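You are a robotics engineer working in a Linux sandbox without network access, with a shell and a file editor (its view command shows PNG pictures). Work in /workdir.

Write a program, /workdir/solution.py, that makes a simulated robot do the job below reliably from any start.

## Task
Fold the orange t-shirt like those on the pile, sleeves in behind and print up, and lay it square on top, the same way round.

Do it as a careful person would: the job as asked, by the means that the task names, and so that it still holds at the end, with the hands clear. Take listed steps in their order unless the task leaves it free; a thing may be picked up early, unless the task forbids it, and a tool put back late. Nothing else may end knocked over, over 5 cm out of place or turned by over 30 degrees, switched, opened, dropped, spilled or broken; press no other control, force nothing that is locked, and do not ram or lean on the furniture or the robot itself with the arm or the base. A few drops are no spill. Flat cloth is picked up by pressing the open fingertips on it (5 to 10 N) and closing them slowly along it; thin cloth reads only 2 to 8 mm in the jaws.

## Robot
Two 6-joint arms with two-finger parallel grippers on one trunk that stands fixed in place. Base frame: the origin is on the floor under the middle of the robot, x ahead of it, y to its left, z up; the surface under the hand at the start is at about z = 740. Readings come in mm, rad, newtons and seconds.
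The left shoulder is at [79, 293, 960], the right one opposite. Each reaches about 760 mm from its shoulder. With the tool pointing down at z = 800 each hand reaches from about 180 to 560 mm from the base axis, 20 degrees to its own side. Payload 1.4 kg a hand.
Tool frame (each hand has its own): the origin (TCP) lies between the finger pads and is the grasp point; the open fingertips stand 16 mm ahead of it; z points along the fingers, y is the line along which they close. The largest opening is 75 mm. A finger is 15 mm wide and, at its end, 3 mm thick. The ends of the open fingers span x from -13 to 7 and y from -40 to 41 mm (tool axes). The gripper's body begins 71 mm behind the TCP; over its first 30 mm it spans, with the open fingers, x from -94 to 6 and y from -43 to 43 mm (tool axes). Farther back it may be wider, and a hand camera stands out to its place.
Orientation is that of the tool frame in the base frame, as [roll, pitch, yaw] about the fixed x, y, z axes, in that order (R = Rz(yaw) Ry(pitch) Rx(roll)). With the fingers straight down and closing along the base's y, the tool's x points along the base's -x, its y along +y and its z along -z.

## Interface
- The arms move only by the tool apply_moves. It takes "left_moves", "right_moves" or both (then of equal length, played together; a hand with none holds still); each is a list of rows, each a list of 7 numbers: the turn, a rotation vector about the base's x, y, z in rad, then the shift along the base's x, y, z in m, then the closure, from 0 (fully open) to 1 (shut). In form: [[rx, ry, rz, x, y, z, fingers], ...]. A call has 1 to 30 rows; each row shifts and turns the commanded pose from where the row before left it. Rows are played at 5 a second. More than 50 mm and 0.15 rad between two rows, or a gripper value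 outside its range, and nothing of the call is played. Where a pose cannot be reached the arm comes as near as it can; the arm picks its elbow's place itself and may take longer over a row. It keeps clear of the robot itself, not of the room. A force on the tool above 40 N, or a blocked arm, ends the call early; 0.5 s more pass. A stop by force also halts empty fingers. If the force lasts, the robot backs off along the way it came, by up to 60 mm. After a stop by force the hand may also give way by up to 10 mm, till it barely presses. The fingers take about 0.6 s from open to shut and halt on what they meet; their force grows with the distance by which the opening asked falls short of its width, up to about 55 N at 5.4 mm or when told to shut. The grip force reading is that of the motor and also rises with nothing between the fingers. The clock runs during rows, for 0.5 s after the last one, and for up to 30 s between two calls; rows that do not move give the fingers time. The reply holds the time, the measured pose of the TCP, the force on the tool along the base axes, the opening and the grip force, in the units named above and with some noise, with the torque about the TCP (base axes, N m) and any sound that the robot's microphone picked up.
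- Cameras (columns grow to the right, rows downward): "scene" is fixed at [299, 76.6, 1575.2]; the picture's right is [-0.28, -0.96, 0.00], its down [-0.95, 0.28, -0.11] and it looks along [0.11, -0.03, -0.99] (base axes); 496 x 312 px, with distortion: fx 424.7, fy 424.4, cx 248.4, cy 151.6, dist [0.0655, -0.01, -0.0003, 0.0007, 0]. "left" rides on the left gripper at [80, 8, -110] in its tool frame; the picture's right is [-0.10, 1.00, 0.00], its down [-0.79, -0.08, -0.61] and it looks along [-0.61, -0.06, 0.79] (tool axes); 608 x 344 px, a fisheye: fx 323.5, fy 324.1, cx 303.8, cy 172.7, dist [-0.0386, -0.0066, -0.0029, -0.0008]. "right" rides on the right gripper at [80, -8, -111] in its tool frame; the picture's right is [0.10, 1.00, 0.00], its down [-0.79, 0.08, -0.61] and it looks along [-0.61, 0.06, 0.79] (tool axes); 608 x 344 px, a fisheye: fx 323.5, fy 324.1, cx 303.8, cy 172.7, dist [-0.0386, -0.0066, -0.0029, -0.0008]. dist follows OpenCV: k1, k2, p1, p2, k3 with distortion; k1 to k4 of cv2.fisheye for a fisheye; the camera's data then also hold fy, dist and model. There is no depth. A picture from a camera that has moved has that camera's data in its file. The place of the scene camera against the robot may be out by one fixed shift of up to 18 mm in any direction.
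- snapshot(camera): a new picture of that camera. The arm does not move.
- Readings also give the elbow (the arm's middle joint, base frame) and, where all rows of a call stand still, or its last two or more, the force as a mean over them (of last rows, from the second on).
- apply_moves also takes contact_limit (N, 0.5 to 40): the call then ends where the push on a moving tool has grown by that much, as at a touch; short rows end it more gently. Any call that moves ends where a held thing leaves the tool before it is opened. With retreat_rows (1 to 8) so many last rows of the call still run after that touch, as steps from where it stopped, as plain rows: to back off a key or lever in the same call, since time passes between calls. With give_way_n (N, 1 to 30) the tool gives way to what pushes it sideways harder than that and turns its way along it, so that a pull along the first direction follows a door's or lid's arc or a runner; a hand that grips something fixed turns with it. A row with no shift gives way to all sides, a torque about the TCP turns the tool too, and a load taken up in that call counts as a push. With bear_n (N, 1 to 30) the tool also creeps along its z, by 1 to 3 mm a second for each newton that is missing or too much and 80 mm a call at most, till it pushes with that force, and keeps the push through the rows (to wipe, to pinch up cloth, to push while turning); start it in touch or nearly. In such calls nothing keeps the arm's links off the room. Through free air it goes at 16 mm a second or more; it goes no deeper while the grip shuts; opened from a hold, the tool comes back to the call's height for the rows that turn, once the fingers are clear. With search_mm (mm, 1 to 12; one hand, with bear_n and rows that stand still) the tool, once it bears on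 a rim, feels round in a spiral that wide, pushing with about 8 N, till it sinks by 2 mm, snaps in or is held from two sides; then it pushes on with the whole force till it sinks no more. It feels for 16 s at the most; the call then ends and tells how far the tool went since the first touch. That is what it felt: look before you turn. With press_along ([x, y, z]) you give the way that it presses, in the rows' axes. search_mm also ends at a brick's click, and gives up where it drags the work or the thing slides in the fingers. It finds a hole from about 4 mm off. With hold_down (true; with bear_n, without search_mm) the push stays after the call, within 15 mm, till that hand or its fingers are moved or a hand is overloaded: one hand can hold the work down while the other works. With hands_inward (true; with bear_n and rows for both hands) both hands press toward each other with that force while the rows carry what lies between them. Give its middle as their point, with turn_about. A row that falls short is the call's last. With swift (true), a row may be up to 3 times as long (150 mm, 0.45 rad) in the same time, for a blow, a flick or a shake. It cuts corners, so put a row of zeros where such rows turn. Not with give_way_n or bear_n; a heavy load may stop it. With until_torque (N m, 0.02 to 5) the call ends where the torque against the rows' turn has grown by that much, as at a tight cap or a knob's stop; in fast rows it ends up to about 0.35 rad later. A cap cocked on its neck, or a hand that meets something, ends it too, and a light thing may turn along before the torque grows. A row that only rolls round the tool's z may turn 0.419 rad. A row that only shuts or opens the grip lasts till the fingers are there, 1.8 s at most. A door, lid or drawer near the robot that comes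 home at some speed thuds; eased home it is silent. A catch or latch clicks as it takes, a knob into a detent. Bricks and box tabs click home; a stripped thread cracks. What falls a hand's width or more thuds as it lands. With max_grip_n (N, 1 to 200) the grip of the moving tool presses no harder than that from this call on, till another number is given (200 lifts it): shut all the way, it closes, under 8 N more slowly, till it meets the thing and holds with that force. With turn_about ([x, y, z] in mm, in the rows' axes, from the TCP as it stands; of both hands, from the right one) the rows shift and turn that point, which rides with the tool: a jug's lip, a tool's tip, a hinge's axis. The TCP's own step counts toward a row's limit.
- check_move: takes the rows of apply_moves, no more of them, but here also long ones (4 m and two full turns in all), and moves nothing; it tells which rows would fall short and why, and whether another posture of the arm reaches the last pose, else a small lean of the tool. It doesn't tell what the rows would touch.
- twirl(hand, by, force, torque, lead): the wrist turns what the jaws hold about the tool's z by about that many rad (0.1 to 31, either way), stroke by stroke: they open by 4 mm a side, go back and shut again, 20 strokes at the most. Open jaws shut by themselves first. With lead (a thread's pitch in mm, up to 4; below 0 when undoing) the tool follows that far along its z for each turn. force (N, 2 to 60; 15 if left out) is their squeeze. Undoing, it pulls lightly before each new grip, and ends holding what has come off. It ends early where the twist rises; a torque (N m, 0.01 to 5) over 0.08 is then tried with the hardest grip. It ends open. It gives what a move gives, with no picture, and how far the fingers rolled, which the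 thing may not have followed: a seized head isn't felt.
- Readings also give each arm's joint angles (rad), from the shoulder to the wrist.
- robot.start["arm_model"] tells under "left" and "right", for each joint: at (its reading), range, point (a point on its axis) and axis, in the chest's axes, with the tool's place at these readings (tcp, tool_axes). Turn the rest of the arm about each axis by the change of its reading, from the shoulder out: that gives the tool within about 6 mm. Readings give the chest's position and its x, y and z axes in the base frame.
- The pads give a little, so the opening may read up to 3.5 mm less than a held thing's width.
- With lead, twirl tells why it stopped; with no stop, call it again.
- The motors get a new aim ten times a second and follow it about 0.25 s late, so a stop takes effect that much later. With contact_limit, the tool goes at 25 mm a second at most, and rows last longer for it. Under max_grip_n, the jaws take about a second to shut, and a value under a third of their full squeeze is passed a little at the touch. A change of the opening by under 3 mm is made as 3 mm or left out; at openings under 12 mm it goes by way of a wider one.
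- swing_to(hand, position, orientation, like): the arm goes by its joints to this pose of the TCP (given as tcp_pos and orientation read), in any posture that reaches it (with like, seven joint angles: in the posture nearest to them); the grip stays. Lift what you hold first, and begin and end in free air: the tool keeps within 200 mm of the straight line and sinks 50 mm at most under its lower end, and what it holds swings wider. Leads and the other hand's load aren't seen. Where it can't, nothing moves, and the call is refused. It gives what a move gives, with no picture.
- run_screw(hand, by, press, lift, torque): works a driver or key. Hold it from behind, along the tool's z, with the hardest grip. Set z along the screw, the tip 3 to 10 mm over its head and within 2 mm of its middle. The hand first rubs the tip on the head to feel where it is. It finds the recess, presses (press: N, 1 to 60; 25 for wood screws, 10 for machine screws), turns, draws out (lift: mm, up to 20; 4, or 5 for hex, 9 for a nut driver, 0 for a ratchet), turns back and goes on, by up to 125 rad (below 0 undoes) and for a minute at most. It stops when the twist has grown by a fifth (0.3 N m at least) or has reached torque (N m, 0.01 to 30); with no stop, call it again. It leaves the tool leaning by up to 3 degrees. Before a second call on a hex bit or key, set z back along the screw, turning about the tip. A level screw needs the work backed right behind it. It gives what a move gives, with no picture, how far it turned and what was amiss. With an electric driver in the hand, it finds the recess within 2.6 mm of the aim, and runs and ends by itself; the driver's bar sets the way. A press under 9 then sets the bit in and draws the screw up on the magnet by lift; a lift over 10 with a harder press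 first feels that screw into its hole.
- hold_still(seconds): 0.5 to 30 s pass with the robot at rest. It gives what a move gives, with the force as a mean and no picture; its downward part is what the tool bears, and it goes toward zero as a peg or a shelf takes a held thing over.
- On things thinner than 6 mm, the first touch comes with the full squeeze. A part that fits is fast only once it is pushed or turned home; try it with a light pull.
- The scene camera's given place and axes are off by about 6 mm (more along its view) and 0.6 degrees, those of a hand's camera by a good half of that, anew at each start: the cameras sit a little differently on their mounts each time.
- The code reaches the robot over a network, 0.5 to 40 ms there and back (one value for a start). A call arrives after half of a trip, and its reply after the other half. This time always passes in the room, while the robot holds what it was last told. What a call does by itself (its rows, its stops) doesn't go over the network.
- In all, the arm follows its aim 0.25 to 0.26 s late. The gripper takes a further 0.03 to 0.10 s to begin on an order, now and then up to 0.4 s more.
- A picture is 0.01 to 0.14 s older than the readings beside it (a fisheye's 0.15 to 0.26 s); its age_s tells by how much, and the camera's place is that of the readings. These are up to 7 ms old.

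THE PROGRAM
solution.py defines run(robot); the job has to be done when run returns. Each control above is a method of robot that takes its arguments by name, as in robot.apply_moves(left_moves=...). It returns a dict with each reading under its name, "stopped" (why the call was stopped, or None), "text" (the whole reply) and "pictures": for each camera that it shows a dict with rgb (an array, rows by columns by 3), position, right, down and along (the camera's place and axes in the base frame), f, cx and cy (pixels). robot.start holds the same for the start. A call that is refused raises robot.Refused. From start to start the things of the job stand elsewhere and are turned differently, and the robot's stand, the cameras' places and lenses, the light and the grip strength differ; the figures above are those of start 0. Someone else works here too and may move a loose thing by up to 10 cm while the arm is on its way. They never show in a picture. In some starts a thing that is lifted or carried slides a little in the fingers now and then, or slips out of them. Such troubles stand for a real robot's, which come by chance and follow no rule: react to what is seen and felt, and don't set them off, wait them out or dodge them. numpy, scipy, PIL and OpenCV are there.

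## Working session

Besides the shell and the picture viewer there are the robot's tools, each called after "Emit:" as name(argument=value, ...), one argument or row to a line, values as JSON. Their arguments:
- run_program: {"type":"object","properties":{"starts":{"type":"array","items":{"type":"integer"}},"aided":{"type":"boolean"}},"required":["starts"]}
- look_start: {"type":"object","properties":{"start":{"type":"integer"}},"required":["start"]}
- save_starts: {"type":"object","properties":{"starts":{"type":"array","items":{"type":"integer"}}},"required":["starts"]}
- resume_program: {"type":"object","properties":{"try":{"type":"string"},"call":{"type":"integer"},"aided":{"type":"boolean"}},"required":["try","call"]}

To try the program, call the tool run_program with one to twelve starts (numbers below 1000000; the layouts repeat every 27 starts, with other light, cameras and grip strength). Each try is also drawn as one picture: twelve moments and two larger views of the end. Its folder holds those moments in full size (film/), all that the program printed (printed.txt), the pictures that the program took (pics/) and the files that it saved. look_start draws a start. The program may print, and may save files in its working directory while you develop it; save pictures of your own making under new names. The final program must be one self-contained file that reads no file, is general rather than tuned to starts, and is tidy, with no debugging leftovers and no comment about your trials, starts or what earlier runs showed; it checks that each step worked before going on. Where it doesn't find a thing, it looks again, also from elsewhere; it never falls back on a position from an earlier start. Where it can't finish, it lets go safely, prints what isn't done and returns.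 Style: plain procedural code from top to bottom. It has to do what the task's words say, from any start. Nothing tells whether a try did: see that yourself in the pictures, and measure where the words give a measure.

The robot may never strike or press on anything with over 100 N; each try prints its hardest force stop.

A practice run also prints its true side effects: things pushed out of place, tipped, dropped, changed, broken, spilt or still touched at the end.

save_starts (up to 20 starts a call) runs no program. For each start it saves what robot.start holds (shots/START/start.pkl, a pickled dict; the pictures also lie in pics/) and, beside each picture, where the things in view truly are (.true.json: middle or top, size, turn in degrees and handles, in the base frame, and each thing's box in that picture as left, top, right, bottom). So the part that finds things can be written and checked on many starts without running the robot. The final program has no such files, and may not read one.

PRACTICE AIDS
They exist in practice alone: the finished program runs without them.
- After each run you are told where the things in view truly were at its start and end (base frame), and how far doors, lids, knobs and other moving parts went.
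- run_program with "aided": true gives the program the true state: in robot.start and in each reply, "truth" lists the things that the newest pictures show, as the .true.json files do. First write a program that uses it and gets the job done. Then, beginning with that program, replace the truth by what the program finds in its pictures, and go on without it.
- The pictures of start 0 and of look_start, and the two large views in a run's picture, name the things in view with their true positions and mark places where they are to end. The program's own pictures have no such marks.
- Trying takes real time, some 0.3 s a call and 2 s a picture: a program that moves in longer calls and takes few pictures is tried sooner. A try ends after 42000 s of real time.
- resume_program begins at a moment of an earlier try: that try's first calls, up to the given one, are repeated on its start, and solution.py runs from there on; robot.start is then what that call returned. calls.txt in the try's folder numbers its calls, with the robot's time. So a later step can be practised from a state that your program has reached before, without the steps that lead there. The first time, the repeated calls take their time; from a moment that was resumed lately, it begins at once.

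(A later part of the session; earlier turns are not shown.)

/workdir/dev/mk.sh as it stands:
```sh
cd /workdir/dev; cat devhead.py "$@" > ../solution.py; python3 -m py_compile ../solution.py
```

```bash
cd /workdir/dev; cat main.py; cat devhead.py devtail.py rhead.py
```

```text
# ---------------------------------------------------------------- finding the shirt and the pile


def survey():
    """Find the open shirt and, from its outline in several views, the errors of the arms and cameras."""
    state['error'] = {name: np.zeros(len(spread)) for name, spread in SPREAD.items()}
    views = [look(hand) for hand in SIDE]
    park()
    views.append(look('scene'))
    shirt = match_outline(views, SHIRT, np.array([260., 0, 0]), FLAT, reach=400, spin=180)
    shirt = fit_outline(views[-1:], SHIRT, shirt, FLAT, ['scene'], (30, 15, 8))[0]
    log('coarse', shirt)  #DEV
    for along, across, z, yaw in (60, 210, 900, 15), (230, 180, 890, -80), (300, 280, 815, 0), (50, 190, 815, 75):
        goals = {}
        for hand, side in SIDE.items():
            tip = place(shirt, along, side * across, z)
            tip[0] = max(tip[0], 290)
            goals[hand] = (*reaching(hand, tip, tool(free_yaw(hand, tip, shirt[2] + side * yaw, 100))), 75)
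        go(goals, step=44)
        rest()
        views += [look(hand) for hand in SIDE]
    state['shirt'], share = fit_outline(views, SHIRT, shirt, FLAT, list(SPREAD), (60, 30, 15, 8))
    log('survey', state['shirt'], share, state['error'])  #DEV
    park()
    if share < .8:
        raise Trouble('the views of the shirt do not agree')


def find_pile():
    """Find the pile's top shirt; its frame has the origin in the middle of the fold edge."""
    stations = [place(state['pile'], 100, 0, PILE_TOP)] if 'pile' in state else []
    stations += [np.array([x, y * side, PILE_TOP]) for x, y in ((400, 430), (300, 380), (300, 560), (540, 450))
                 for side in (-1, 1)]
    extra, yaw = (20, state['pile'][2]) if state.get('laid') else (0, None)
    for station in stations:
        hand = HAND[np.sign(station[1])]
        pile, fits = find_print(look_at(hand, station, 0), station + UP * extra, 240, yaw), []
        while pile is not None and len(fits) < 3:
            middle = place(pile, 100, 0, PILE_TOP + extra)
            view = look_at(hand, middle, pile[2])
            pile = find_print(view, middle, yaw=yaw)
            if pile is not None:
                pile, share = fit_outline([view], FOLDED, pile, PILE + [0, extra])
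                log('pile', pile, share)  #DEV
                fits.append((share, pile))
                if share > .9 or extra:
                    break
        park([hand])
        share, pile = max(fits, key=lambda fit: fit[0], default=(0, None))
        if share > .5 - extra / 60:
            state['pile'] = pile
            return
    raise Trouble('the pile was not found')


# ---------------------------------------------------------------- folding

def sticking_out(view, shirt, side):
    """The (along, across) of the edge points on one side of the shirt that lie well beyond its fold line."""
    points = seen_edges([view], shirt, STRIP)[0] * [1, side]
    limit = np.interp(points[:, 0], [-20, 0, 220, 247, 341, 453, 473], [0, 185, 185, 225, 280, 100, 0])
    return points[(points[:, 1] > SIDE_FOLD + 35) & (points[:, 1] < limit)]


def fold_side(side):
    """Turn one side of the shirt, with its sleeve, in over the back."""
    hand, done = HAND[side], state['folded']
    scene = look('scene')
    outline = np.clip(SHIRT, [0, -WIDTH / 2 if -1 in done else -np.inf], [np.inf, WIDTH / 2 if 1 in done else np.inf])
    shirt = match_outline([scene], outline, state['shirt'], FLAT)
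    shirt = state['shirt'] = fit_outline([scene], SHIRT, shirt, FLAT)[0]
    log('refit', shirt)  #DEV
    along, across = state.get(('flap', side), (324, 248))
    inward = shirt[2] - 90 * side
    grasp = place(shirt, along, side * across), [inward + 180], tool(shirt[2], 5, inward)
    start = scoop({hand: grasp}, FLAT, 20, scene)[1][hand]
    along, across = within(shirt, start)
    end = place(shirt, along, 2 * side * SIDE_FOLD - across, start[2] + 24 + 5 * len(done))
    way = [(tip, tool(shirt[2])) for tip in arc(start + UP * 24, end, start[2] + 65)]
    try:
        lay_down({hand: way}, heading(inward), 45, shirt[2])
    except Trouble as trouble:
        print('While folding a side:', trouble)
        let_go()
    park([hand])
    scene = look('scene')
    plan_picture('step%d' % (len(done) + 1), [scene]); log(truth())  #DEV
    points = sticking_out(scene, shirt, side)
    if len(points) > 10:
        along = np.clip(points[points[:, 1].argmax(), 0], 30, 324)
        state['flap', side] = along, points[np.argsort(abs(points[:, 0] - along))[:6], 1].max()
        raise Trouble('a side of the shirt still sticks out')
    done.append(side)


def find_corner(views, guess, forward, side, levels):
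    """A near corner of cloth that stretches away along the bearing forward, and its two edges' outward bearings."""
    corner, edges = guess, [forward + 180 * side, forward + 90 * side]
    for edge, other in edges, edges[::-1]:
        corner = corner + heading(edge) * (edge_offset(views, corner - 28 * heading(other), edge, levels) or 0)
    return corner, edges


def turning(path, first, last):
    """The points of a path, each with tool axes that turn evenly from first to last."""
    spin = Rotation.from_matrix(last @ first.T).as_rotvec()
    return [(tip, cv2.Rodrigues(spin * (k + 1) / len(path))[0] @ first) for k, tip in enumerate(path)]


def fold_half():
    """Take the hem by both corners, draw the shirt within reach and lay the hem up to the collar."""
    views = look_over(state['shirt'], 220)
    plan_picture('strip', views)  #DEV
    strip = match_outline(views, box(440, WIDTH), state['shirt'], STRIP)
    strip, length, width = measure(views, strip, 440, WIDTH, STRIP)
    state['shirt'] = strip
    keep('sides', frame=strip)  #DEV
    if length < 380:
        raise Trouble('the shirt does not lie flat')
    grasps = {}
    for hand, side in SIDE.items():
        corner, edges = find_corner(views, place(strip, 0, side * width / 2), strip[2], side, STRIP)
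        yaw = free_yaw(hand, corner, strip[2] + 45 * side)
        grasps[hand] = corner, edges, lean(tool(yaw, 6, yaw - 90 * side), 24, yaw + 180)
    corners, tips = scoop(grasps, STRIP, 28, views[-1])

    forward = heading(strip[2])
    hem = within(strip, list(corners.values()))[:, 0].mean()
    (left_along, left_across), (right_along, right_across) = within(strip, [tips['left'], tips['right']])
    pull = max(0, (min(tip[0] for tip in tips.values()) - 235) / forward[0])
    drawn = max(0, pull - 14)       # the cloth stretches out before its far end follows
    reach = 2 * hem + HEM_FOLD - (left_along + right_along) / 2 - drawn
    log('hem', hem, left_along, left_across, right_along, right_across, 'pull', pull)  #DEV
    starts, ways = {}, {}
    for hand, side in SIDE.items():
        start, axes = starts[hand] = tips[hand] - pull * forward + UP * 14, pose(hand)[1]
        end = place(strip, reach, side * (left_across - right_across) / 2, tips[hand][2] + 34)
        yaw = free_yaw(hand, end, strip[2] + 80 * side)
        end += (.9 * (abs(yaw - strip[2]) - 74) + 7 * side) * forward       # skewed fingers stroke the hem farther
        end -= (.7 + .3 * side) * np.clip(strip[2] - 2, -15, 16) * forward  # as they do on a shirt that points left
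        ways[hand] = turning(arc(start, end, tips[hand][2] + 130, 14), axes, tool(yaw, 22, strip[2] - 90 * side))
    carry({hand: [start] for hand, start in starts.items()})
    state['shirt'] = np.r_[place(strip, hem - pull, 0)[:2], strip[2]]
    try:
        lay_down(ways, forward, 38)
    except Trouble:
        put_back(starts, -forward, 20)
        raise
    park()
    state['shirt'] = np.r_[place(state['shirt'], 215, 0)[:2], strip[2]]


# ---------------------------------------------------------------- laying the shirt on the pile

def find_packet():
    """Measure the folded shirt. Gives its length, its width and the views of it."""
    views = look_over(state['shirt'], LENGTH / 2)
    plan_picture('packet' if abs(wrapped(state['shirt'][2])) < 45 else 'turned' if abs(wrapped(state['shirt'][2])) > 150 else 'halfway', views, corner=place(state['shirt'], 115, 0)[:2] - 200, shape=(400, 400), z=752); log(truth())  #DEV
    packet = match_outline(views, box(LENGTH, WIDTH), state['shirt'], PACKET)
    packet, length, width = measure(views, packet, LENGTH, WIDTH, PACKET)
    keep('half' if abs(wrapped(packet[2])) < 45 else 'turned' if abs(wrapped(packet[2])) > 150 else 'halfway', frame=packet, pile=state['pile'], home=state.get('home'), length=length, width=width)  #DEV
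    if abs(length - LENGTH) > 2 * TOLERANCE or abs(width - WIDTH) > 2 * TOLERANCE:
        raise Trouble('the folded shirt is not the right size')
    state['shirt'] = packet
    return length, width, views


def turn_round():
    """Turn the packet till its fold edge is the far one, and slide it away from the pile's side of the table."""
    side = -int(np.sign(state['pile'][1]))
    for _ in range(6):
        length = find_packet()[0]
        packet = state['shirt']
        middle = place(packet, length / 2, 0, PACKET[1])
        spot, spin = np.array([606., 238. * side, PACKET[1]]), wrapped(180 + 9 * side - packet[2])
        log('TURN', (spot - middle).round(), round(spin))  #DEV
        if np.linalg.norm(spot - middle) < 28 and abs(spin) < 12:
            return
        if abs(spin) > 105:     # more than one roll of the wrist: the first half ends near the arm, where it turns freely
            spot[:2], spin = (470, 170 * side), spin / 2
        slide(HAND[side], middle, spot, 1.1 * spin)
        state['shirt'] = np.r_[(spot - length / 2 * heading(packet[2] + spin))[:2], packet[2] + spin]
    raise Trouble('the folded shirt could not be turned round')


def push_pile(goal, tolerance):
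    """Push the pile sideways along a gentle curve till its middle and yaw are those of the goal."""
    hand = HAND[np.sign(state['home'][1])]
    for _ in range(4):
        pile = state['pile']
        (along, across), yaw = within(goal, place(pile, LENGTH / 2, 0)), wrapped(pile[2] - goal[2])
        log('PILE error', round(along), round(across), round(yaw, 1))  #DEV
        if abs(across) < tolerance:
            return
        arc_end = along + across * np.tan(np.radians(yaw) / 2)
        leeway = SWERVE * across ** 2
        start, end = np.array([along, across]), np.array([arc_end - np.clip(arc_end, -leeway, leeway), 0])
        third = np.sign(across) * np.linalg.norm(end - start) / 3
        curve = BPoly(np.array([[start], [start - third * heading(yaw + 90)[:2]], [end + [0, third]], [end]]), [0, 1])
        frames = []
        for share in np.linspace(0, 1, 3 + int(abs(third) / 8)):
            yaw = goal[2] + wrapped(bearing(third * curve(share, 1)) + 90)
            frames.append(np.r_[(place(goal, *curve(share)) - LENGTH / 2 * heading(yaw))[:2], yaw])
        try:
            state['pile'] = shove(hand, np.array(frames), np.sign(across))
        except Trouble as trouble:
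            print('While pushing the pile:', trouble)
            log('TROUBLE', trouble)  #DEV
            let_go()
        find_pile()
    raise Trouble('the pile does not slide as it should')


def fetch_pile():
    """Push the pile in till it lies beside the packet, at the place that both hands reach best by a gentle curve."""
    if 'home' not in state:
        find_pile()
        state['home'] = np.r_[place(state['pile'], LENGTH / 2, 0)[:2], state['pile'][2]]
    home, side, goals = state['home'], np.sign(state['home'][1]), []
    clear = max(-5, 25 + side * place(state['shirt'], LENGTH + 125, -side * (WIDTH / 2 + 63))[1])    # room for a gripper
    for yaw in -side * np.arange(-31, 36, 2):
        y = side * (LENGTH / 2 * abs(heading(yaw)[1]) + WIDTH / 2 * heading(yaw)[0] + clear)
        travel = max(abs(y - home[1]), 50)
        for swerve in np.linspace(-1, 1, 5):
            x = home[0] - (y - home[1]) * np.tan(np.radians(yaw + home[2]) / 2) + swerve * SWERVE * travel ** 2
            sharpness = np.radians(abs(yaw - home[2])) / travel + 4 * SWERVE * abs(swerve)
            stretch = max(0, .2 * (x - 410) + .75 * side * yaw)     # how far the farther hand would have to lean
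            goals.append((max(2 * (374 - x), x - 405, 0) + 2e4 * sharpness + 3 * stretch + .3 * side * yaw, x, y, yaw))
    log('fetch', clear, home, np.array(min(goals)))  #DEV
    push_pile(np.array(min(goals)[1:]), 25)


def laying_ways(frame, pinches, level, lead):
    """The hands' ways that lift the packet till it hangs, carry it over a frame and lay it out there, fold edge first.

    The pinches tell where each hand holds it, as (along from the fold edge, across)."""
    ways, back = {}, -60 * heading(bearing(pose('left')[0] - pose('right')[0]) - 90)
    for hand, (along, across) in pinches.items():
        tip, axes = pose(hand)
        inward = frame[2] - 90 * SIDE[hand]
        upright, hanging = tool(inward, 26, inward), place(frame, lead, across, level + along + 44)
        lifted = np.r_[(tip + back)[:2], hanging[2]]
        ways[hand] = turning(np.linspace(tip, lifted, 13)[1:], axes, upright)
        ways[hand] += [(point, upright) for point in np.linspace(lifted, hanging, 13)[1:]]
        ways[hand] += [(place(frame, at, across, level + height), upright) for at, height in
                       ((lead, along + 16), (along / 2 - 12, along / 2 + 25), (along - 35, 34),
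                        (along - 24, 28), (along - 12, 28), (along, 28))]
    return ways


def print_offset(view, height, otherwise):
    """Where the print at some height over the pile is seen, from where it belongs, as (along, across)."""
    pile = state['pile']
    top = find_print(view, place(pile, FLOWER, 0, PILE_TOP + height), 60, pile[2])
    return otherwise if top is None else within(pile, top)


def lay_on_pile():
    """Lift the packet by both corners of its open end till it hangs, and lay it out on the pile with the print up.

    It is first laid out on the bare table and not let go, where its edges show how it sits in the fingers."""
    length, width, views = find_packet()
    packet, pile = state['shirt'], state['pile']
    state['print'] = print_offset(views[-1], 0, np.zeros(2))
    away = wrapped(packet[2] + 180)
    grasps = {}
    for hand, side in SIDE.items():
        corner, edges = find_corner(views, place(packet, length - 12, -side * width / 2), away, side, PACKET)
        grasps[hand] = corner, edges, lying(hand, corner, away)
    corners, tips = clasp(grasps, away, views[-1])

    starts = {hand: (tips[hand] + UP * 14, pose(hand)[1]) for hand in SIDE}
    trial = np.r_[(sum(tips.values()) / 2 - 250 * heading(away))[:2], away]
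    pinches = {hand: (172 - .7 * ((tips[hand] - corners[hand]) @ heading(away) - 60), within(trial, tips[hand])[1])
               for hand in SIDE}
    log('pinch', trial, {h: np.round(p) for h, p in pinches.items()})  #DEV
    try:
        ways = laying_ways(trial, pinches, TABLE, -42)
        for hand, way in ways.items():
            way.append((way[-1][0] + 25 * heading(away), way[-1][1]))
        carry({hand: way[:4] for hand, way in ways.items()})
        check_layers()
        for part in slice(4, 12), slice(12, 24), slice(24, -3), slice(-3, None):
            carry({hand: way[part] for hand, way in ways.items()})
        rest()
        scene = look('scene')
        plan_picture('trial', [scene], corner=place(trial, 130, 0)[:2] - 200, shape=(400, 400), z=752); log('TRIAL', truth()); shot(*SIDE)  #DEV
        seen, _, _ = measure([scene], np.r_[place(trial, 50, 0)[:2], away], length, width, PACKET)
        for hand in SIDE:
            (tip, axes), nominal = pose(hand), np.array(pinches[hand])
            wrap = 14 + 20 * axes[:, 2] @ heading(away)       # cloth taken up by the bend round the fingertips
            pinches[hand] = nominal + np.clip(within(seen, tip) + [wrap, 0] - nominal, -30, 30)
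            log('wrap', round(wrap))  #DEV
            log('pinch', hand, nominal.round(), pose(hand)[0].round(), within(seen, pose(hand)[0]).round())  #DEV
        keep('trial', frame=seen, pile=pile, home=state['home'], pinches=pinches)  #DEV
        # Aimed short, since smoothing draws the shirt on, and against the way that the hanging cloth drifts.
        aim = np.r_[place(pile, -8, 5 + 16 * heading(pile[2])[1])[:2], pile[2] - 3]
        ways = laying_ways(aim, pinches, PILE_TOP, 3)
        for part in slice(12), slice(12, 24):
            carry({hand: way[part] for hand, way in ways.items()})
    except Trouble:
        put_back(starts, -heading(away), CLASP_DEPTH + 30)
        raise
    rest()
    shot('left', 'right', 'scene'); log(truth()); log('TOP', truth('folded orange t-shirt'))  #DEV
    keep('hang', frame=packet, pile=pile, home=state['home'], ways=ways)  #DEV
    state['laid'] = True
    try:
        lay_down({hand: way[24:] for hand, way in ways.items()}, heading(pile[2]) + .42 * UP, 45)
    except Trouble as trouble:
        print('While laying the shirt down:', trouble)
        log('TROUBLE', trouble)  #DEV
        let_go()


def smooth_out():
    """Stroke the shirt on the pile toward its collar with both hands, till its print lies over that of the one below.

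    This also flattens the ridge left by the fingers."""
    pile, height, before = state['pile'], 19, np.inf

    def hands_at(along, across, height):
        return {hand: (*reaching(hand, place(pile, along, side * across, PILE_TOP + height),
                                 tool(pile[2] - 90 * side, 26, pile[2] - 90 * side)), 20) for hand, side in SIDE.items()}

    for count in range(6):
        go(hands_at(150, 80, 120), step=44)
        if not count: rest(); shot('scene'); log(truth())  #DEV
        for level, step in (75, 20), (32, 12), (height, 8):
            go(hands_at(143, 52, level), step=step)
        go(hands_at(178, 58, height), step=8)
        go(hands_at(166, 56, 85), step=20)
        park()
        guess = state['print'] + [7 * count - 13, 0]
        along = (print_offset(look('scene'), 27, guess) - state['print'])[0]
        log('STROKE', count, height, print_offset(look('scene'), 27, guess + 1000) - state['print'], state['print']); log(truth())  #DEV
        if along > -1:
            break
        if along - before < 6:
            height -= 2.5
        before = along
    final(pile, 'laid')  #DEV


def return_pile():
    """Push the pile back to where it stood."""
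    push_pile(state['home'], 25)
    final(state['pile'])  #DEV


def check_pile():
    """Make sure that the shirt on top shows its print in the middle and keeps to the pile's edges."""
    pile = state['pile']
    middle = place(pile, 100, 0, PILE_TOP + 20)
    view = look_at(HAND[np.sign(pile[1])], middle, pile[2])
    park()
    top = find_print(view, middle, yaw=pile[2])
    log('CHECK print', None if top is None else within(pile, top))  #DEV
    if top is None:
        raise Trouble('its print does not show')
    if abs(within(pile, top)).max() > TOLERANCE:
        raise Trouble('it does not lie square on the pile')


def attempt(name, step):
    """Try a step up to three times; tell whether it worked."""
    for _ in range(3):
        try:
            log('STEP', name)  #DEV
            step()
            return True
        except (Trouble, state['robot'].Refused) as trouble:
            print(f'Trouble in {name}: {trouble}')
            log('TROUBLE', trouble)  #DEV
            let_go()
    return False


def run(robot):
    state.update(robot=robot, reading=robot.start, folded=[], tints={camera: [] for camera in SPREAD},
                 opening={hand: robot.start[hand + '_opening'] for hand in SIDE})
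    variants(robot)  #DEV
    steps = [('finding the shirt', survey), ('finding the pile', find_pile),
             ('folding in the right side', lambda: fold_side(-1)), ('folding in the left side', lambda: fold_side(1)),
             ('folding the shirt in half', fold_half), ('turning the shirt round', turn_round),
             ('drawing the pile near', fetch_pile), ('laying the shirt on the pile', lay_on_pile),
             ('smoothing the shirt', smooth_out), ('putting the pile back', return_pile),
             ('leaving the shirt square on the pile', check_pile)]
    for number, (name, step) in enumerate(steps):
        if not attempt(name, step):
            undone = [name for name, _ in steps[number:]]
            if step is not return_pile and 'putting the pile back' in undone:
                if 'home' not in state or attempt('putting the pile back', return_pile):
                    undone.remove('putting the pile back')
            print('Not done:', ', '.join(undone))
            return
    print('The shirt lies folded on the pile.')
import time, pickle, os, sys
import numpy as np
np.set_printoptions(precision=1, suppress=True, linewidth=200)
CENTRES={0:(529,-1),1:(456,-15),2:(508,68),3:(475,-42),4:(440,63),5:(528,-52),6:(473,43),7:(524,19),8:(449,44),9:(486,3),10:(513,11),11:(453,130),12:(496,42),13:(438,-129)}
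def log(*a):
    with open('log.txt','a') as f: print(*a,file=f)
def trace(at,part):
    r=state['reading']; state['n']+=1
    nm=[sys._getframe(k).f_code.co_name for k in (2,3,4)]; nm=[x for x in nm if x not in ('go','carry')][0]
    out=f" c{state['n']} {nm} t={r['clock']:.0f}/{time.time()-state['t0']:.0f}"
    for h in part:
        p,R=pose(h); q,Q,w=at[h]
        out+=f" |{h[0]} {np.round(p).astype(int)} e={np.round(p-q).astype(int)} re={np.degrees(Rotation.from_matrix(R@Q.T).magnitude()):.0f} tilt={np.degrees(np.arccos(min(1,-R[2,2]))):.0f} op={r[h+'_opening']}"
    log(out)
    for l in r['text'].split('\n'):
        if 'joints allow' not in l and 'so far' not in l and (':' not in l[:45] or 'reach' in l or 'stop' in l or 'sound' in l): log('   !!',l.replace('out of reach, approached as far as the arm can','OOR')[:200])
def truth(name='orange t-shirt'):
    t=[x for x in (state.get('truth') or []) if x['name']==name]
    return max(t,key=lambda x:x['centre'][2]) if t else None
def layout(robot):
    T=[x for x in robot.start['truth'] if x['name']=='orange t-shirt'][0]
    return min(CENTRES,key=lambda k:np.hypot(*(np.array(CENTRES[k])-T['centre'][:2])))
def plan_picture(name,views,corner=(130,-380),shape=(640,760),cell=1.,z=743):
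    ims=[top_view(v,corner,shape,cell,z)[::-1,::-1] for v in views]
    cv2.imwrite(name+'.png',np.hstack(ims)[...,::-1])
def keep(name,**kw):
    pickle.dump(dict(error=state['error'],opening=state['opening'],n=state['n'],**kw),open(name+'.pkl','wb'))
    log('KEEP',name,'call',state['n'])


def variants(robot):
    state.update(n=0, t0=time.time(), shots=[]); log('LAYOUT', layout(robot) if robot.start.get('truth') else -1, 0)
def watch(pile):
    p=np.array([420,330,930.]); b=bearing(place(pile,130,0)-p)
    go({'left':(p,tool(b+15,33,b),75)},step=44)
def final(pile,name='final'):
    v=look_at('right',place(pile,105,0,800),pile[2]); T=truth(); P=truth('folded orange t-shirt'); log(T)
    c=place(pile,115,0)[:2]; t=top_view(v,c-200,(400,400),1,800); t=cv2.warpAffine(t,cv2.getRotationMatrix2D((200,200),-pile[2],1),(400,400))
    cv2.rectangle(t,(200-95,200-115),(200+94,200+114),(0,255,0),1); cv2.imwrite(name+'.png',t[30:370,40:360][::-1,::-1,::-1])
    seen=pile
    if P:
        tp=np.r_[place(np.r_[P['centre'][:2],P['yaw']+90],-114.5,0)[:2],P['yaw']+90]; log('PILE now in seen frame',within(pile,tp[:2]).round(),round(tp[2]-pile[2],1),P['centre'][2]); pile=tp
    if T: log('RESULT corners',within(pile,np.array(T['corners'])).round().astype(int).tolist(),'own',within(pile,np.array(T['own_corners'])).round().astype(int).tolist(),'neck',within(pile,np.array(T['neck'])).round(),'top',T['top_z'])
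    look_at('right',place(seen,105,0,800),seen[2]-80,330)


def resume(robot, pkl):
    d = pickle.load(open(pkl, 'rb'))
    state.update(robot=robot, reading=robot.start, error=d['error'], opening={h: 75 for h in SIDE}, tints={c: [] for c in SPREAD}, n=d['n'], t0=time.time(), shirt=d['frame'], pile=d['pile'], shots=[])
    return d
def observe(target, p, hand='left', tilt=33):
    p = np.array(p, float); b = bearing(target - p)
    go({hand: (p, tool(b, tilt, b), 75)}, step=44)
def shot(*cams):
    for c in cams:
        v = look(c); state.setdefault('shots', []).append(cv2.resize(v['rgb'][:, 80:524], (310, 240), interpolation=cv2.INTER_AREA) if c == 'left' else cv2.resize(v['rgb'][:, 80:524], (310, 240), interpolation=cv2.INTER_AREA) if c == 'right' else cv2.resize(v['rgb'][10:250, 130:440], (310, 240)))
    S = state['shots'] + [np.zeros((240, 310, 3), np.uint8)] * (-len(state['shots']) % 6)
    cv2.imwrite('seq.png', np.vstack([np.hstack(S[k:k + 6]) for k in range(0, len(S), 6)])[..., ::-1])
```

```bash
cd /workdir/dev; sh mk.sh core.py grasp.py main.py devtail.py rhead.py; mkdir -p old51; cp core.py grasp.py main.py old51/
```

```text
(no output)
```

Emit:
run_program(
  starts=[513,514,515,516,517,518,519,520,521,522,524,525],
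  aided=true,
)

```text
start 513: the program ran to its end; ended at 327 s after 268 calls; force stops 0; side effects: none; picture: runs/051_start513/film.png
truly, at the start (base frame, mm): orange t-shirt middle [529.0, -1.0, 742.0], its own corners (two of the hem, then the upper outer ends) [[313.0, -188.0, 742.0], [284.0, 144.0, 742.0], [621.0, 260.0, 743.0], [666.0, -243.0, 743.0]], the middle of its top edge [731.0, 17.0, 742.0], 100% lying open; folded orange t-shirt middle [452.0, -438.0, 771.0], turned -90.0 degrees; folded orange t-shirt middle [462.0, -435.0, 750.0], turned -93.0 degrees
truly, at the end (base frame, mm): orange t-shirt middle [434.0, -441.0, 794.0], its own corners (two of the hem, then the upper outer ends) [[529.0, -369.0, 788.0], [520.0, -516.0, 790.0], [456.0, -414.0, 787.0], [444.0, -463.0, 792.0]], the middle of its top edge [546.0, -431.0, 786.0], 28% lying open; folded orange t-shirt middle [446.0, -436.0, 771.0], turned -90.0 degrees; folded orange t-shirt middle [457.0, -439.0, 750.0], turned -92.0 degrees
The shirt lies folded on the pile.

start 514: the program ran to its end; ended at 339 s after 275 calls; force stops 0; side effects: none; picture: runs/051_start514/film.png
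truly, at the start (base frame, mm): orange t-shirt middle [456.0, -15.0, 742.0], its own corners (two of the hem, then the upper outer ends) [[227.0, -185.0, 742.0], [222.0, 148.0, 742.0], [567.0, 239.0, 743.0], [575.0, -265.0, 743.0]], the middle of its top edge [659.0, -12.0, 742.0], 100% lying open; folded orange t-shirt middle [452.0, -388.0, 771.0], turned -83.0 degrees; folded orange t-shirt middle [464.0, -379.0, 750.0], turned -86.0 degrees
truly, at the end (base frame, mm): orange t-shirt middle [425.0, -398.0, 793.0], its own corners (two of the hem, then the upper outer ends) [[513.0, -305.0, 788.0], [520.0, -460.0, 786.0], [436.0, -367.0, 787.0], [437.0, -438.0, 794.0]], the middle of its top edge [531.0, -393.0, 795.0], 28% lying open; folded orange t-shirt middle [440.0, -396.0, 771.0], turned -85.0 degrees; folded orange t-shirt middle [451.0, -391.0, 750.0], turned -85.0 degrees
The shirt lies folded on the pile.

start 515: the program ran to its end; ended at 311 s after 252 calls; force stops 0; side effects: none; picture: runs/051_start515/film.png
truly, at the start (base frame, mm): orange t-shirt middle [508.0, 68.0, 742.0], its own corners (two of the hem, then the upper outer ends) [[314.0, -141.0, 742.0], [248.0, 185.0, 742.0], [570.0, 339.0, 743.0], [671.0, -156.0, 743.0]], the middle of its top edge [707.0, 109.0, 742.0], 100% lying open
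truly, at the end (base frame, mm): orange t-shirt middle [471.0, -414.0, 792.0], its own corners (two of the hem, then the upper outer ends) [[570.0, -376.0, 787.0], [554.0, -498.0, 788.0], [485.0, -387.0, 787.0], [479.0, -446.0, 790.0]], the middle of its top edge [585.0, -428.0, 783.0], 30% lying open; folded orange t-shirt middle [489.0, -418.0, 771.0], turned -99.0 degrees; folded orange t-shirt middle [494.0, -423.0, 750.0], turned -98.0 degrees
The shirt lies folded on the pile.

start 516: the program ran to its end; ended at 359 s after 274 calls; force stops 0; side effects: none; picture: runs/051_start516/film.png
truly, at the start (base frame, mm): orange t-shirt middle [475.0, -42.0, 742.0], its own corners (two of the hem, then the upper outer ends) [[223.0, -175.0, 742.0], [268.0, 155.0, 742.0], [623.0, 193.0, 743.0], [554.0, -307.0, 743.0]], the middle of its top edge [676.0, -69.0, 742.0], 100% lying open; folded orange t-shirt middle [448.0, -455.0, 771.0], turned -102.0 degrees; folded orange t-shirt middle [458.0, -456.0, 750.0], turned -105.0 degrees
truly, at the end (base frame, mm): orange t-shirt middle [419.0, -452.0, 793.0], its own corners (two of the hem, then the upper outer ends) [[521.0, -393.0, 787.0], [485.0, -532.0, 787.0], [443.0, -421.0, 787.0], [413.0, -485.0, 790.0]], the middle of its top edge [532.0, -475.0, 783.0], 29% lying open; folded orange t-shirt middle [441.0, -460.0, 771.0], turned -103.0 degrees; folded orange t-shirt middle [450.0, -465.0, 750.0], turned -105.0 degrees
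The shirt lies folded on the pile.

start 517: the program ran to its end; ended at 345 s after 280 calls; force stops 0; side effects: none; picture: runs/051_start517/film.png
truly, at the start (base frame, mm): orange t-shirt middle [440.0, 63.0, 742.0], its own corners (two of the hem, then the upper outer ends) [[203.0, -96.0, 742.0], [214.0, 237.0, 742.0], [563.0, 312.0, 743.0], [547.0, -193.0, 743.0]], the middle of its top edge [643.0, 57.0, 742.0], 100% lying open; folded orange t-shirt middle [333.0, -307.0, 771.0], turned -114.0 degrees; folded orange t-shirt middle [342.0, -303.0, 750.0], turned -117.0 degrees
truly, at the end (base frame, mm): orange t-shirt middle [307.0, -297.0, 795.0], its own corners (two of the hem, then the upper outer ends) [[436.0, -277.0, 788.0], [353.0, -392.0, 786.0], [319.0, -267.0, 791.0], [294.0, -322.0, 791.0]], the middle of its top edge [398.0, -348.0, 796.0], 28% lying open; folded orange t-shirt middle [317.0, -302.0, 771.0], turned -117.0 degrees; folded orange t-shirt middle [322.0, -303.0, 750.0], turned -119.0 degrees
The shirt lies folded on the pile.

start 518: the program ran to its end; ended at 384 s after 301 calls; force stops 0; side effects: none; picture: runs/051_start518/film.png
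truly, at the start (base frame, mm): orange t-shirt middle [528.0, -52.0, 742.0], its own corners (two of the hem, then the upper outer ends) [[305.0, -229.0, 742.0], [289.0, 104.0, 742.0], [631.0, 206.0, 743.0], [655.0, -298.0, 743.0]], the middle of its top edge [731.0, -42.0, 742.0], 100% lying open; folded orange t-shirt middle [410.0, -559.0, 771.0], turned -75.0 degrees; folded orange t-shirt middle [420.0, -547.0, 750.0], turned -78.0 degrees
truly, at the end (base frame, mm): orange t-shirt middle [378.0, -572.0, 794.0], its own corners (two of the hem, then the upper outer ends) [[458.0, -486.0, 787.0], [469.0, -643.0, 787.0], [386.0, -535.0, 787.0], [399.0, -604.0, 791.0]], the middle of its top edge [493.0, -558.0, 783.0], 28% lying open; folded orange t-shirt middle [399.0, -571.0, 771.0], turned -74.0 degrees; folded orange t-shirt middle [408.0, -559.0, 750.0], turned -79.0 degrees
The shirt lies folded on the pile.

start 519: the program ran to its end; ended at 499 s after 404 calls; force stops 8, the hardest at 40 N; side effects: none; picture: runs/051_start519/film.png
truly, at the start (base frame, mm): orange t-shirt middle [473.0, 43.0, 742.0], its own corners (two of the hem, then the upper outer ends) [[268.0, -156.0, 742.0], [220.0, 174.0, 742.0], [550.0, 309.0, 743.0], [624.0, -190.0, 743.0]], the middle of its top edge [674.0, 73.0, 742.0], 100% lying open; folded orange t-shirt middle [395.0, -462.0, 771.0], turned -58.0 degrees; folded orange t-shirt middle [401.0, -457.0, 750.0], turned -61.0 degrees
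truly, at the end (base frame, mm): orange t-shirt middle [358.0, -464.0, 795.0], its own corners (two of the hem, then the upper outer ends) [[406.0, -355.0, 792.0], [444.0, -477.0, 787.0], [374.0, -441.0, 786.0], [365.0, -500.0, 798.0]], the middle of its top edge [461.0, -428.0, 789.0], 26% lying open; folded orange t-shirt middle [378.0, -459.0, 771.0], turned -61.0 degrees; folded orange t-shirt middle [383.0, -457.0, 750.0], turned -66.0 degrees
While pushing the pile: a move was stopped (stopped in row 3 (right hand): the force on the tool passed its limit at 40 N (the readings are from after the stop); the commanded pose is now the measured one)
While pushing the pile: a move was stopped (stopped in row 3 (right hand): the force on the tool passed its limit at 40 N (the readings are from after the stop); the commanded pose is now the measured one)
While pushing the pile: a move was stopped (stopped in row 3 (right hand): the force on the tool passed its limit at 40 N (the readings are from after the stop); the commanded pose is now the measured one)
Trouble in putting the pile back: the pile does not slide as it should
While pushing the pile: a move was stopped (stopped in row 3 (right hand): the force on the tool passed its limit at 40 N (the readings are from after the stop); the commanded pose is now the measured one)
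While pushing the pile: a move was stopped (stopped in row 3 (right hand): the force on the tool passed its limit at 40 N (the readings are from after the stop); the commanded pose is now the measured one)
While pushing the pile: a move was stopped (stopped in row 3 (right hand): the force on the tool passed its limit at 40 N (the readings are from after the stop); the commanded pose is now the measured one)
While pushing the pile: a move was stopped (stopped in row 3 (right hand): the force on the tool passed its limit at 40 N (the readings are from after the stop); the commanded pose is now the measured one)
Trouble in putting the pile back: the pile does not slide as it should
While pushing the pile: a move was stopped (stopped in row 3 (right hand): the force on the tool passed its limit at 40 N (the readings are from after the stop); the commanded pose is now the measured one)
The shirt lies folded on the pile.

start 520: the program ran to its end; ended at 353 s after 277 calls; force stops 0; side effects: none; picture: runs/051_start520/film.png
truly, at the start (base frame, mm): orange t-shirt middle [524.0, 19.0, 742.0], its own corners (two of the hem, then the upper outer ends) [[275.0, -120.0, 742.0], [313.0, 211.0, 742.0], [667.0, 257.0, 743.0], [610.0, -244.0, 743.0]], the middle of its top edge [726.0, -3.0, 742.0], 100% lying open; folded orange t-shirt middle [420.0, -398.0, 771.0], turned -101.0 degrees; folded orange t-shirt middle [430.0, -400.0, 750.0], turned -103.0 degrees
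truly, at the end (base frame, mm): orange t-shirt middle [395.0, -396.0, 794.0], its own corners (two of the hem, then the upper outer ends) [[497.0, -358.0, 787.0], [462.0, -467.0, 786.0], [413.0, -372.0, 787.0], [383.0, -422.0, 794.0]], the middle of its top edge [502.0, -419.0, 790.0], 27% lying open; folded orange t-shirt middle [407.0, -398.0, 771.0], turned -102.0 degrees; folded orange t-shirt middle [415.0, -406.0, 750.0], turned -103.0 degrees
The shirt lies folded on the pile.

start 521: the program ran to its end; ended at 429 s after 331 calls; force stops 2, the hardest at 40 N; side effects: none; picture: runs/051_start521/film.png
truly, at the start (base frame, mm): orange t-shirt middle [449.0, 44.0, 742.0], its own corners (two of the hem, then the upper outer ends) [[194.0, -84.0, 742.0], [246.0, 245.0, 742.0], [602.0, 276.0, 743.0], [523.0, -223.0, 743.0]], the middle of its top edge [649.0, 13.0, 742.0], 100% lying open; folded orange t-shirt middle [354.0, -437.0, 771.0], turned -69.0 degrees; folded orange t-shirt middle [362.0, -428.0, 750.0], turned -72.0 degrees
truly, at the end (base frame, mm): orange t-shirt middle [333.0, -445.0, 795.0], its own corners (two of the hem, then the upper outer ends) [[407.0, -357.0, 787.0], [427.0, -475.0, 789.0], [321.0, -429.0, 786.0], [333.0, -472.0, 794.0]], the middle of its top edge [434.0, -415.0, 786.0], 27% lying open; folded orange t-shirt middle [343.0, -441.0, 771.0], turned -71.0 degrees; folded orange t-shirt middle [352.0, -440.0, 750.0], turned -70.0 degrees
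While pushing the pile: a move was stopped (stopped in row 6 (right hand): the force on the tool passed its limit at 40 N (the readings are from after the stop); the commanded pose is now the measured one)
The shirt lies folded on the pile.

start 522: the program ran to its end; ended at 340 s after 276 calls; force stops 0; side effects: none; picture: runs/051_start522/film.png
truly, at the start (base frame, mm): orange t-shirt middle [486.0, 3.0, 742.0], its own corners (two of the hem, then the upper outer ends) [[311.0, -223.0, 742.0], [217.0, 97.0, 742.0], [524.0, 277.0, 743.0], [668.0, -207.0, 743.0]], the middle of its top edge [680.0, 60.0, 742.0], 100% lying open; folded orange t-shirt middle [433.0, -415.0, 771.0], turned -73.0 degrees; folded orange t-shirt middle [442.0, -404.0, 750.0], turned -76.0 degrees
truly, at the end (base frame, mm): orange t-shirt middle [406.0, -428.0, 794.0], its own corners (two of the hem, then the upper outer ends) [[469.0, -324.0, 788.0], [516.0, -473.0, 787.0], [407.0, -380.0, 790.0], [431.0, -442.0, 791.0]], the middle of its top edge [512.0, -393.0, 783.0], 29% lying open; folded orange t-shirt middle [418.0, -431.0, 771.0], turned -76.0 degrees; folded orange t-shirt middle [428.0, -423.0, 750.0], turned -76.0 degrees
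The shirt lies folded on the pile.

start 524: the program ran to its end; ended at 322 s after 253 calls; force stops 0; side effects: none; picture: runs/051_start524/film.png
truly, at the start (base frame, mm): orange t-shirt middle [453.0, 130.0, 742.0], its own corners (two of the hem, then the upper outer ends) [[197.0, 4.0, 742.0], [252.0, 333.0, 742.0], [608.0, 360.0, 743.0], [524.0, -138.0, 743.0]], the middle of its top edge [653.0, 96.0, 742.0], 100% lying open; folded orange t-shirt middle [461.0, -357.0, 771.0], turned -104.0 degrees; folded orange t-shirt middle [470.0, -357.0, 750.0], turned -107.0 degrees
truly, at the end (base frame, mm): orange t-shirt middle [438.0, -347.0, 797.0], its own corners (two of the hem, then the upper outer ends) [[512.0, -337.0, 787.0], [508.0, -441.0, 787.0], [464.0, -313.0, 787.0], [402.0, -376.0, 801.0]], the middle of its top edge [537.0, -375.0, 793.0], 25% lying open; folded orange t-shirt middle [455.0, -353.0, 771.0], turned -105.0 degrees; folded orange t-shirt middle [463.0, -357.0, 750.0], turned -107.0 degrees
The shirt lies folded on the pile.

start 525: the program ran to its end; ended at 348 s after 287 calls; force stops 0; side effects: none; picture: runs/051_start525/film.png
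truly, at the start (base frame, mm): orange t-shirt middle [496.0, 42.0, 742.0], its own corners (two of the hem, then the upper outer ends) [[235.0, -74.0, 742.0], [303.0, 252.0, 742.0], [660.0, 266.0, 743.0], [557.0, -229.0, 743.0]], the middle of its top edge [695.0, 1.0, 742.0], 100% lying open; folded orange t-shirt middle [501.0, -375.0, 771.0], turned -96.0 degrees; folded orange t-shirt middle [511.0, -378.0, 750.0], turned -99.0 degrees
truly, at the end (base frame, mm): orange t-shirt middle [479.0, -368.0, 794.0], its own corners (two of the hem, then the upper outer ends) [[571.0, -342.0, 787.0], [550.0, -447.0, 786.0], [490.0, -340.0, 787.0], [452.0, -388.0, 797.0]], the middle of its top edge [589.0, -390.0, 787.0], 28% lying open; folded orange t-shirt middle [496.0, -377.0, 771.0], turned -97.0 degrees; folded orange t-shirt middle [505.0, -383.0, 750.0], turned -98.0 degrees
The shirt lies folded on the pile.
```

```bash
cd /workdir/runs; for s in 513 514 515 516 517 518 519 520 521 522 524 525; do echo "== $s"; grep -E "RESULT|STROKE|below|TROUBLE|CHECK|PILE error" 051_start$s/log.txt | cut -c1-230; done
```

```text
== 513
PILE error -40 -323 -14.2
PILE error -19 -1 4.5
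   below left 0
   below right 0
STROKE 0 19 [-4.5 -4.6] [2.  4.9]
STROKE 1 16.5 [ 4.4 -5.8] [2.  4.9]
RESULT corners [[7, 86], [11, -101], [214, -89], [195, 95]] own [[198, 67], [189, -79], [124, 22], [113, -27]] neck [207.   5.] top 818.0
PILE error -58 318 18.7
PILE error 2 5 -3.0
RESULT corners [[6, 86], [10, -101], [214, -89], [196, 93]] own [[198, 67], [188, -80], [124, 22], [112, -27]] neck [214.   5.] top 818.0
CHECK print [  0.3 -10.2]
== 514
PILE error -4 -292 -1.6
PILE error -16 0 3.1
   below left 0
   below right 0
STROKE 0 19 [-3.8 -2.4] [0.3 2.5]
STROKE 1 16.5 [ 2.7 -1.8] [0.3 2.5]
RESULT corners [[9, 99], [2, -91], [202, -91], [199, 99]] own [[194, 85], [188, -69], [112, 29], [106, -41]] neck [203.  -4.] top 816.0
PILE error -20 292 4.7
PILE error -6 1 -0.5
RESULT corners [[10, 99], [2, -92], [202, -90], [199, 99]] own [[195, 84], [189, -71], [113, 29], [108, -42]] neck [205.  -5.] top 816.0
CHECK print [-2.3 -5.8]
== 515
PILE error -101 -273 -40.8
PILE error -11 -5 4.5
   below left 0
   below right 0
STROKE 0 19 [5.9 4.3] [ 0.7 10.9]
RESULT corners [[-4, 99], [2, -102], [197, -93], [201, 103]] own [[187, 55], [192, -67], [105, 31], [110, -29]] neck [210.   7.] top 811.0
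PILE error -107 262 45.2
PILE error 5 14 -4.4
RESULT corners [[1, -101], [196, -94], [202, 101], [-3, 100]] own [[188, 54], [191, -69], [106, 30], [109, -29]] neck [211.   5.] top 812.0
CHECK print [ -1.2 -10.3]
== 516
PILE error -101 -320 -35.2
PILE error -17 -4 4.0
   below left 0
   below right 0
STROKE 0 19 [-17.   -1.8] [3.5 5.2]
STROKE 1 16.5 [-10.   -0.8] [3.5 5.2]
STROKE 2 16.5 [-7.  -0.3] [3.5 5.2]
STROKE 3 14.0 [ 3.4 -0.2] [3.5 5.2]
RESULT corners [[-3, 96], [1, -91], [204, -82], [199, 91]] own [[178, 84], [173, -60], [107, 39], [91, -30]] neck [206.   6.] top 815.0
PILE error -114 307 39.1
PILE error 1 3 -4.2
RESULT corners [[-1, -92], [205, -81], [201, 90], [-4, 95]] own [[177, 83], [174, -60], [108, 38], [93, -31]] neck [207.   6.] top 815.0
CHECK print [ -2.6 -10.4]
== 517
PILE error -32 -206 -17.7
PILE error -1 -3 3.1
   below left 0
   below right 0
STROKE 0 19 [-13.9  -2.7] [0.8 4.6]
STROKE 1 16.5 [-3.2 -2.3] [0.8 4.6]
STROKE 2 16.5 [ 4.9 -3.6] [0.8 4.6]
RESULT corners [[9, -93], [209, -90], [209, 95], [15, 97]] own [[208, 79], [188, -64], [101, 33], [105, -27]] neck [208.  -1.] top 817.0
PILE error -32 203 20.9
PILE error -8 -3 -4.2
RESULT corners [[6, -93], [207, -92], [211, 90], [14, 96]] own [[209, 76], [187, -64], [100, 32], [103, -28]] neck [208.  -4.] top 817.0
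CHECK print [ 0.6 -4.9]
== 518
PILE error 87 -456 21.7
PILE error -15 1 2.2
   below left 0
   below right 0
STROKE 0 19 [-15.    3.3] [11.9  4.3]
STROKE 1 16.5 [-5.7  5.6] [11.9  4.3]
STROKE 2 16.5 [2.1 8.9] [11.9  4.3]
RESULT corners [[-11, -61], [185, -101], [215, 83], [16, 114]] own [[196, 64], [161, -88], [112, 38], [105, -31]] neck [210. -12.] top 823.0
PILE error 73 463 -19.4
PILE error 1 68 -7.1
PILE error -9 -5 -3.0
RESULT corners [[15, 110], [-11, -64], [185, -103], [211, 80]] own [[195, 65], [162, -89], [112, 38], [105, -32]] neck [208. -13.] top 818.0
CHECK print [-3.6 -0.3]
== 519
PILE error 96 -330 42.1
PILE error -17 6 2.5
   below left 0
   below right 0
STROKE 0 19 [-14.4   8.6] [10.9  2.1]
STROKE 1 16.5 [-0.3 12.6] [10.9  2.1]
RESULT corners [[-7, -67], [184, -88], [220, 73], [18, 109]] own [[195, 76], [163, -46], [121, 19], [83, -27]] neck [201. -11.] top 821.0
PILE error 141 325 -39.6
PILE error 1 66 -15.8
TROUBLE a move was stopped (stopped in row 3 (right hand): the force on the tool passed its limit at 40 N (the readings are from after the stop); the commanded pose is now the measured one)
PILE error -2 67 -15.2
TROUBLE a move was stopped (stopped in row 3 (right hand): the force on the tool passed its limit at 40 N (the readings are from after the stop); the commanded pose is now the measured one)
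PILE error 1 67 -15.4
TROUBLE a move was stopped (stopped in row 3 (right hand): the force on the tool passed its limit at 40 N (the readings are from after the stop); the commanded pose is now the measured one)
TROUBLE the pile does not slide as it should
PILE error -3 68 -15.1
TROUBLE a move was stopped (stopped in row 3 (right hand): the force on the tool passed its limit at 40 N (the readings are from after the stop); the commanded pose is now the measured one)
PILE error -4 66 -14.8
TROUBLE a move was stopped (stopped in row 3 (right hand): the force on the tool passed its limit at 40 N (the readings are from after the stop); the commanded pose is now the measured one)
PILE error -6 58 -19.0
TROUBLE a move was stopped (stopped in row 3 (right hand): the force on the tool passed its limit at 40 N (the readings are from after the stop); the commanded pose is now the measured one)
PILE error -5 59 -20.3
TROUBLE a move was stopped (stopped in row 3 (right hand): the force on the tool passed its limit at 40 N (the readings are from after the stop); the commanded pose is now the measured one)
TROUBLE the pile does not slide as it should
PILE error -6 57 -20.1
TROUBLE a move was stopped (stopped in row 3 (right hand): the force on the tool passed its limit at 40 N (the readings are from after the stop); the commanded pose is now the measured one)
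PILE error -21 9 -13.7
RESULT corners [[20, 102], [-10, -70], [183, -93], [216, 72]] own [[189, 77], [163, -48], [120, 18], [83, -30]] neck [202. -13.] top 819.0
CHECK print [8.8 1.6]
== 520
PILE error -64 -282 -25.6
PILE error -14 -2 3.0
   below left 0
   below right 0
STROKE 0 19 [-13.4  -1.2] [1.7 3.9]
STROKE 1 16.5 [-7.6 -0.9] [1.7 3.9]
STROKE 2 14.0 [ 2.7 -0.9] [1.7 3.9]
RESULT corners [[12, 92], [7, -83], [201, -97], [203, 90]] own [[194, 57], [181, -57], [115, 26], [96, -29]] neck [213.   1.] top 818.0
PILE error -76 274 28.6
PILE error -8 -2 2.7
RESULT corners [[7, -84], [202, -97], [203, 88], [10, 91]] own [[194, 58], [183, -56], [115, 27], [96, -28]] neck [212.  -1.] top 815.0
CHECK print [ 2.8 -0.1]
== 521
PILE error 37 -330 31.7
TROUBLE a move was stopped (stopped in row 6 (right hand): the force on the tool passed its limit at 40 N (the readings are from after the stop); the commanded pose is now the measured one)
PILE error -2 -224 10.8
PILE error -16 34 5.3
PILE error -16 -6 -3.6
   below left 0
   below right 0
STROKE 0 19 [-19.9  -1.9] [3.2 3. ]
STROKE 1 16.5 [-13.1  -1.5] [3.2 3. ]
STROKE 2 16.5 [-12.  -1.] [3.2 3. ]
STROKE 3 14.0 [-7.8 -1.5] [3.2 3. ]
STROKE 4 11.5 [ 6.6 -3.1] [3.2 3. ]
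RESULT corners [[7, -84], [205, -97], [216, 83], [24, 96]] own [[203, 59], [184, -60], [98, 18], [96, -25]] neck [209.  -3.] top 818.0
PILE error 126 304 -35.3
PILE error -13 -9 1.8
RESULT corners [[22, 94], [5, -85], [206, -98], [217, 82]] own [[202, 59], [183, -59], [98, 19], [95, -26]] neck [209.  -5.] top 819.0
CHECK print [8.2 3.6]
== 522
PILE error 48 -332 16.5
PILE error -16 6 1.9
   below left 0
   below right 0
STROKE 0 19 [-5.7  4. ] [ 7.1 -0.8]
STROKE 1 16.5 [8.3 3. ] [ 7.1 -0.8]
RESULT corners [[0, 89], [22, -100], [213, -81], [191, 116]] own [[188, 96], [200, -65], [116, 52], [125, -13]] neck [215.  18.] top 815.0
PILE error 34 342 -14.6
PILE error -18 6 -1.4
RESULT corners [[0, 89], [20, -99], [212, -82], [193, 109]] own [[190, 91], [199, -64], [116, 52], [124, -14]] neck [215.  14.] top 815.0
CHECK print [  8.9 -12.8]
== 524
PILE error -94 -206 -49.0
PILE error -6 -5 3.3
   below left 0
   below right 0
STROKE 0 19 [-10.5   1.8] [3.1 8.5]
STROKE 1 16.5 [-0.8  0.7] [3.1 8.5]
RESULT corners [[14, 85], [10, -95], [202, -82], [203, 77]] own [[165, 30], [190, -71], [113, 40], [70, -36]] neck [199.  -1.] top 825.0
PILE error -94 198 52.2
PILE error 1 11 -1.4
RESULT corners [[9, -93], [201, -81], [202, 78], [12, 85]] own [[165, 30], [188, -71], [113, 41], [69, -36]] neck [199.  -0.] top 825.0
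CHECK print [ 3.3 -0.4]
== 525
PILE error -87 -232 -41.2
PILE error -12 -5 4.2
   below left 0
   below right 0
STROKE 0 19 [-8.3  5.3] [0.2 9. ]
STROKE 1 16.5 [3.5 7.2] [0.2 9. ]
RESULT corners [[15, 109], [-6, -79], [195, -92], [207, 84]] own [[184, 45], [176, -63], [103, 37], [72, -14]] neck [208.   1.] top 818.0
PILE error -93 220 45.3
PILE error 3 0 1.3
RESULT corners [[-7, -80], [196, -94], [207, 82], [15, 109]] own [[185, 44], [177, -63], [104, 36], [72, -16]] neck [208.  -2.] top 820.0
CHECK print [-1.2  6.3]
```

```bash
cd /workdir/dev; cat ext.py; python3 ext.py 051 513 514 515 516 517 518 519 520 521 522 524 525
```

```text
exec(open('offl.py').read()); import re,ast,os
run=sys.argv[1]; tiles=[]
for st in sys.argv[2:]:
    D=f'/workdir/runs/{run}_start{st}'; X=open(D+'/log.txt').read(); d=kept(run,st,'hang'); post=X.split('KEEP hang')[-1]
    P=[ast.literal_eval(l[4:]) for l in post.split('\n') if l.startswith('TOP')][-1]
    c=[int(x) for x in re.findall(r' c(\d+) look_at',post)][1]+2
    v=load(run,st,c); tp=np.r_[P['centre'][:2],P['yaw']+90]
    t=top_view(v,tp[:2]-200,(400,400),1,800); t=cv2.warpAffine(t,cv2.getRotationMatrix2D((200,200),-tp[2],1),(400,400))
    t=np.clip(255*(t/np.percentile(t[...,0],85)*.8)**.8,0,255).astype(np.uint8)
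    cv2.rectangle(t,(200-95,200-115),(200+94,200+114),(0,255,0),1)
    for y in (200-90,200+89): cv2.line(t,(60,y),(340,y),(255,255,0),1)
    t=cv2.resize(t[50:350,50:350][::-1,::-1,::-1],(450,450),interpolation=cv2.INTER_CUBIC); cv2.putText(t,st+str(within(tp,camera_pose(v)[0]).round()),(3,15),0,.6,(0,255,255),2); tiles.append(t)
tiles+=[tiles[0]*0]*(-len(tiles)%4)
cv2.imwrite('/workdir/tmp/m.png',np.vstack([np.hstack(tiles[k:k+4]) for k in range(0,len(tiles),4)]))
```

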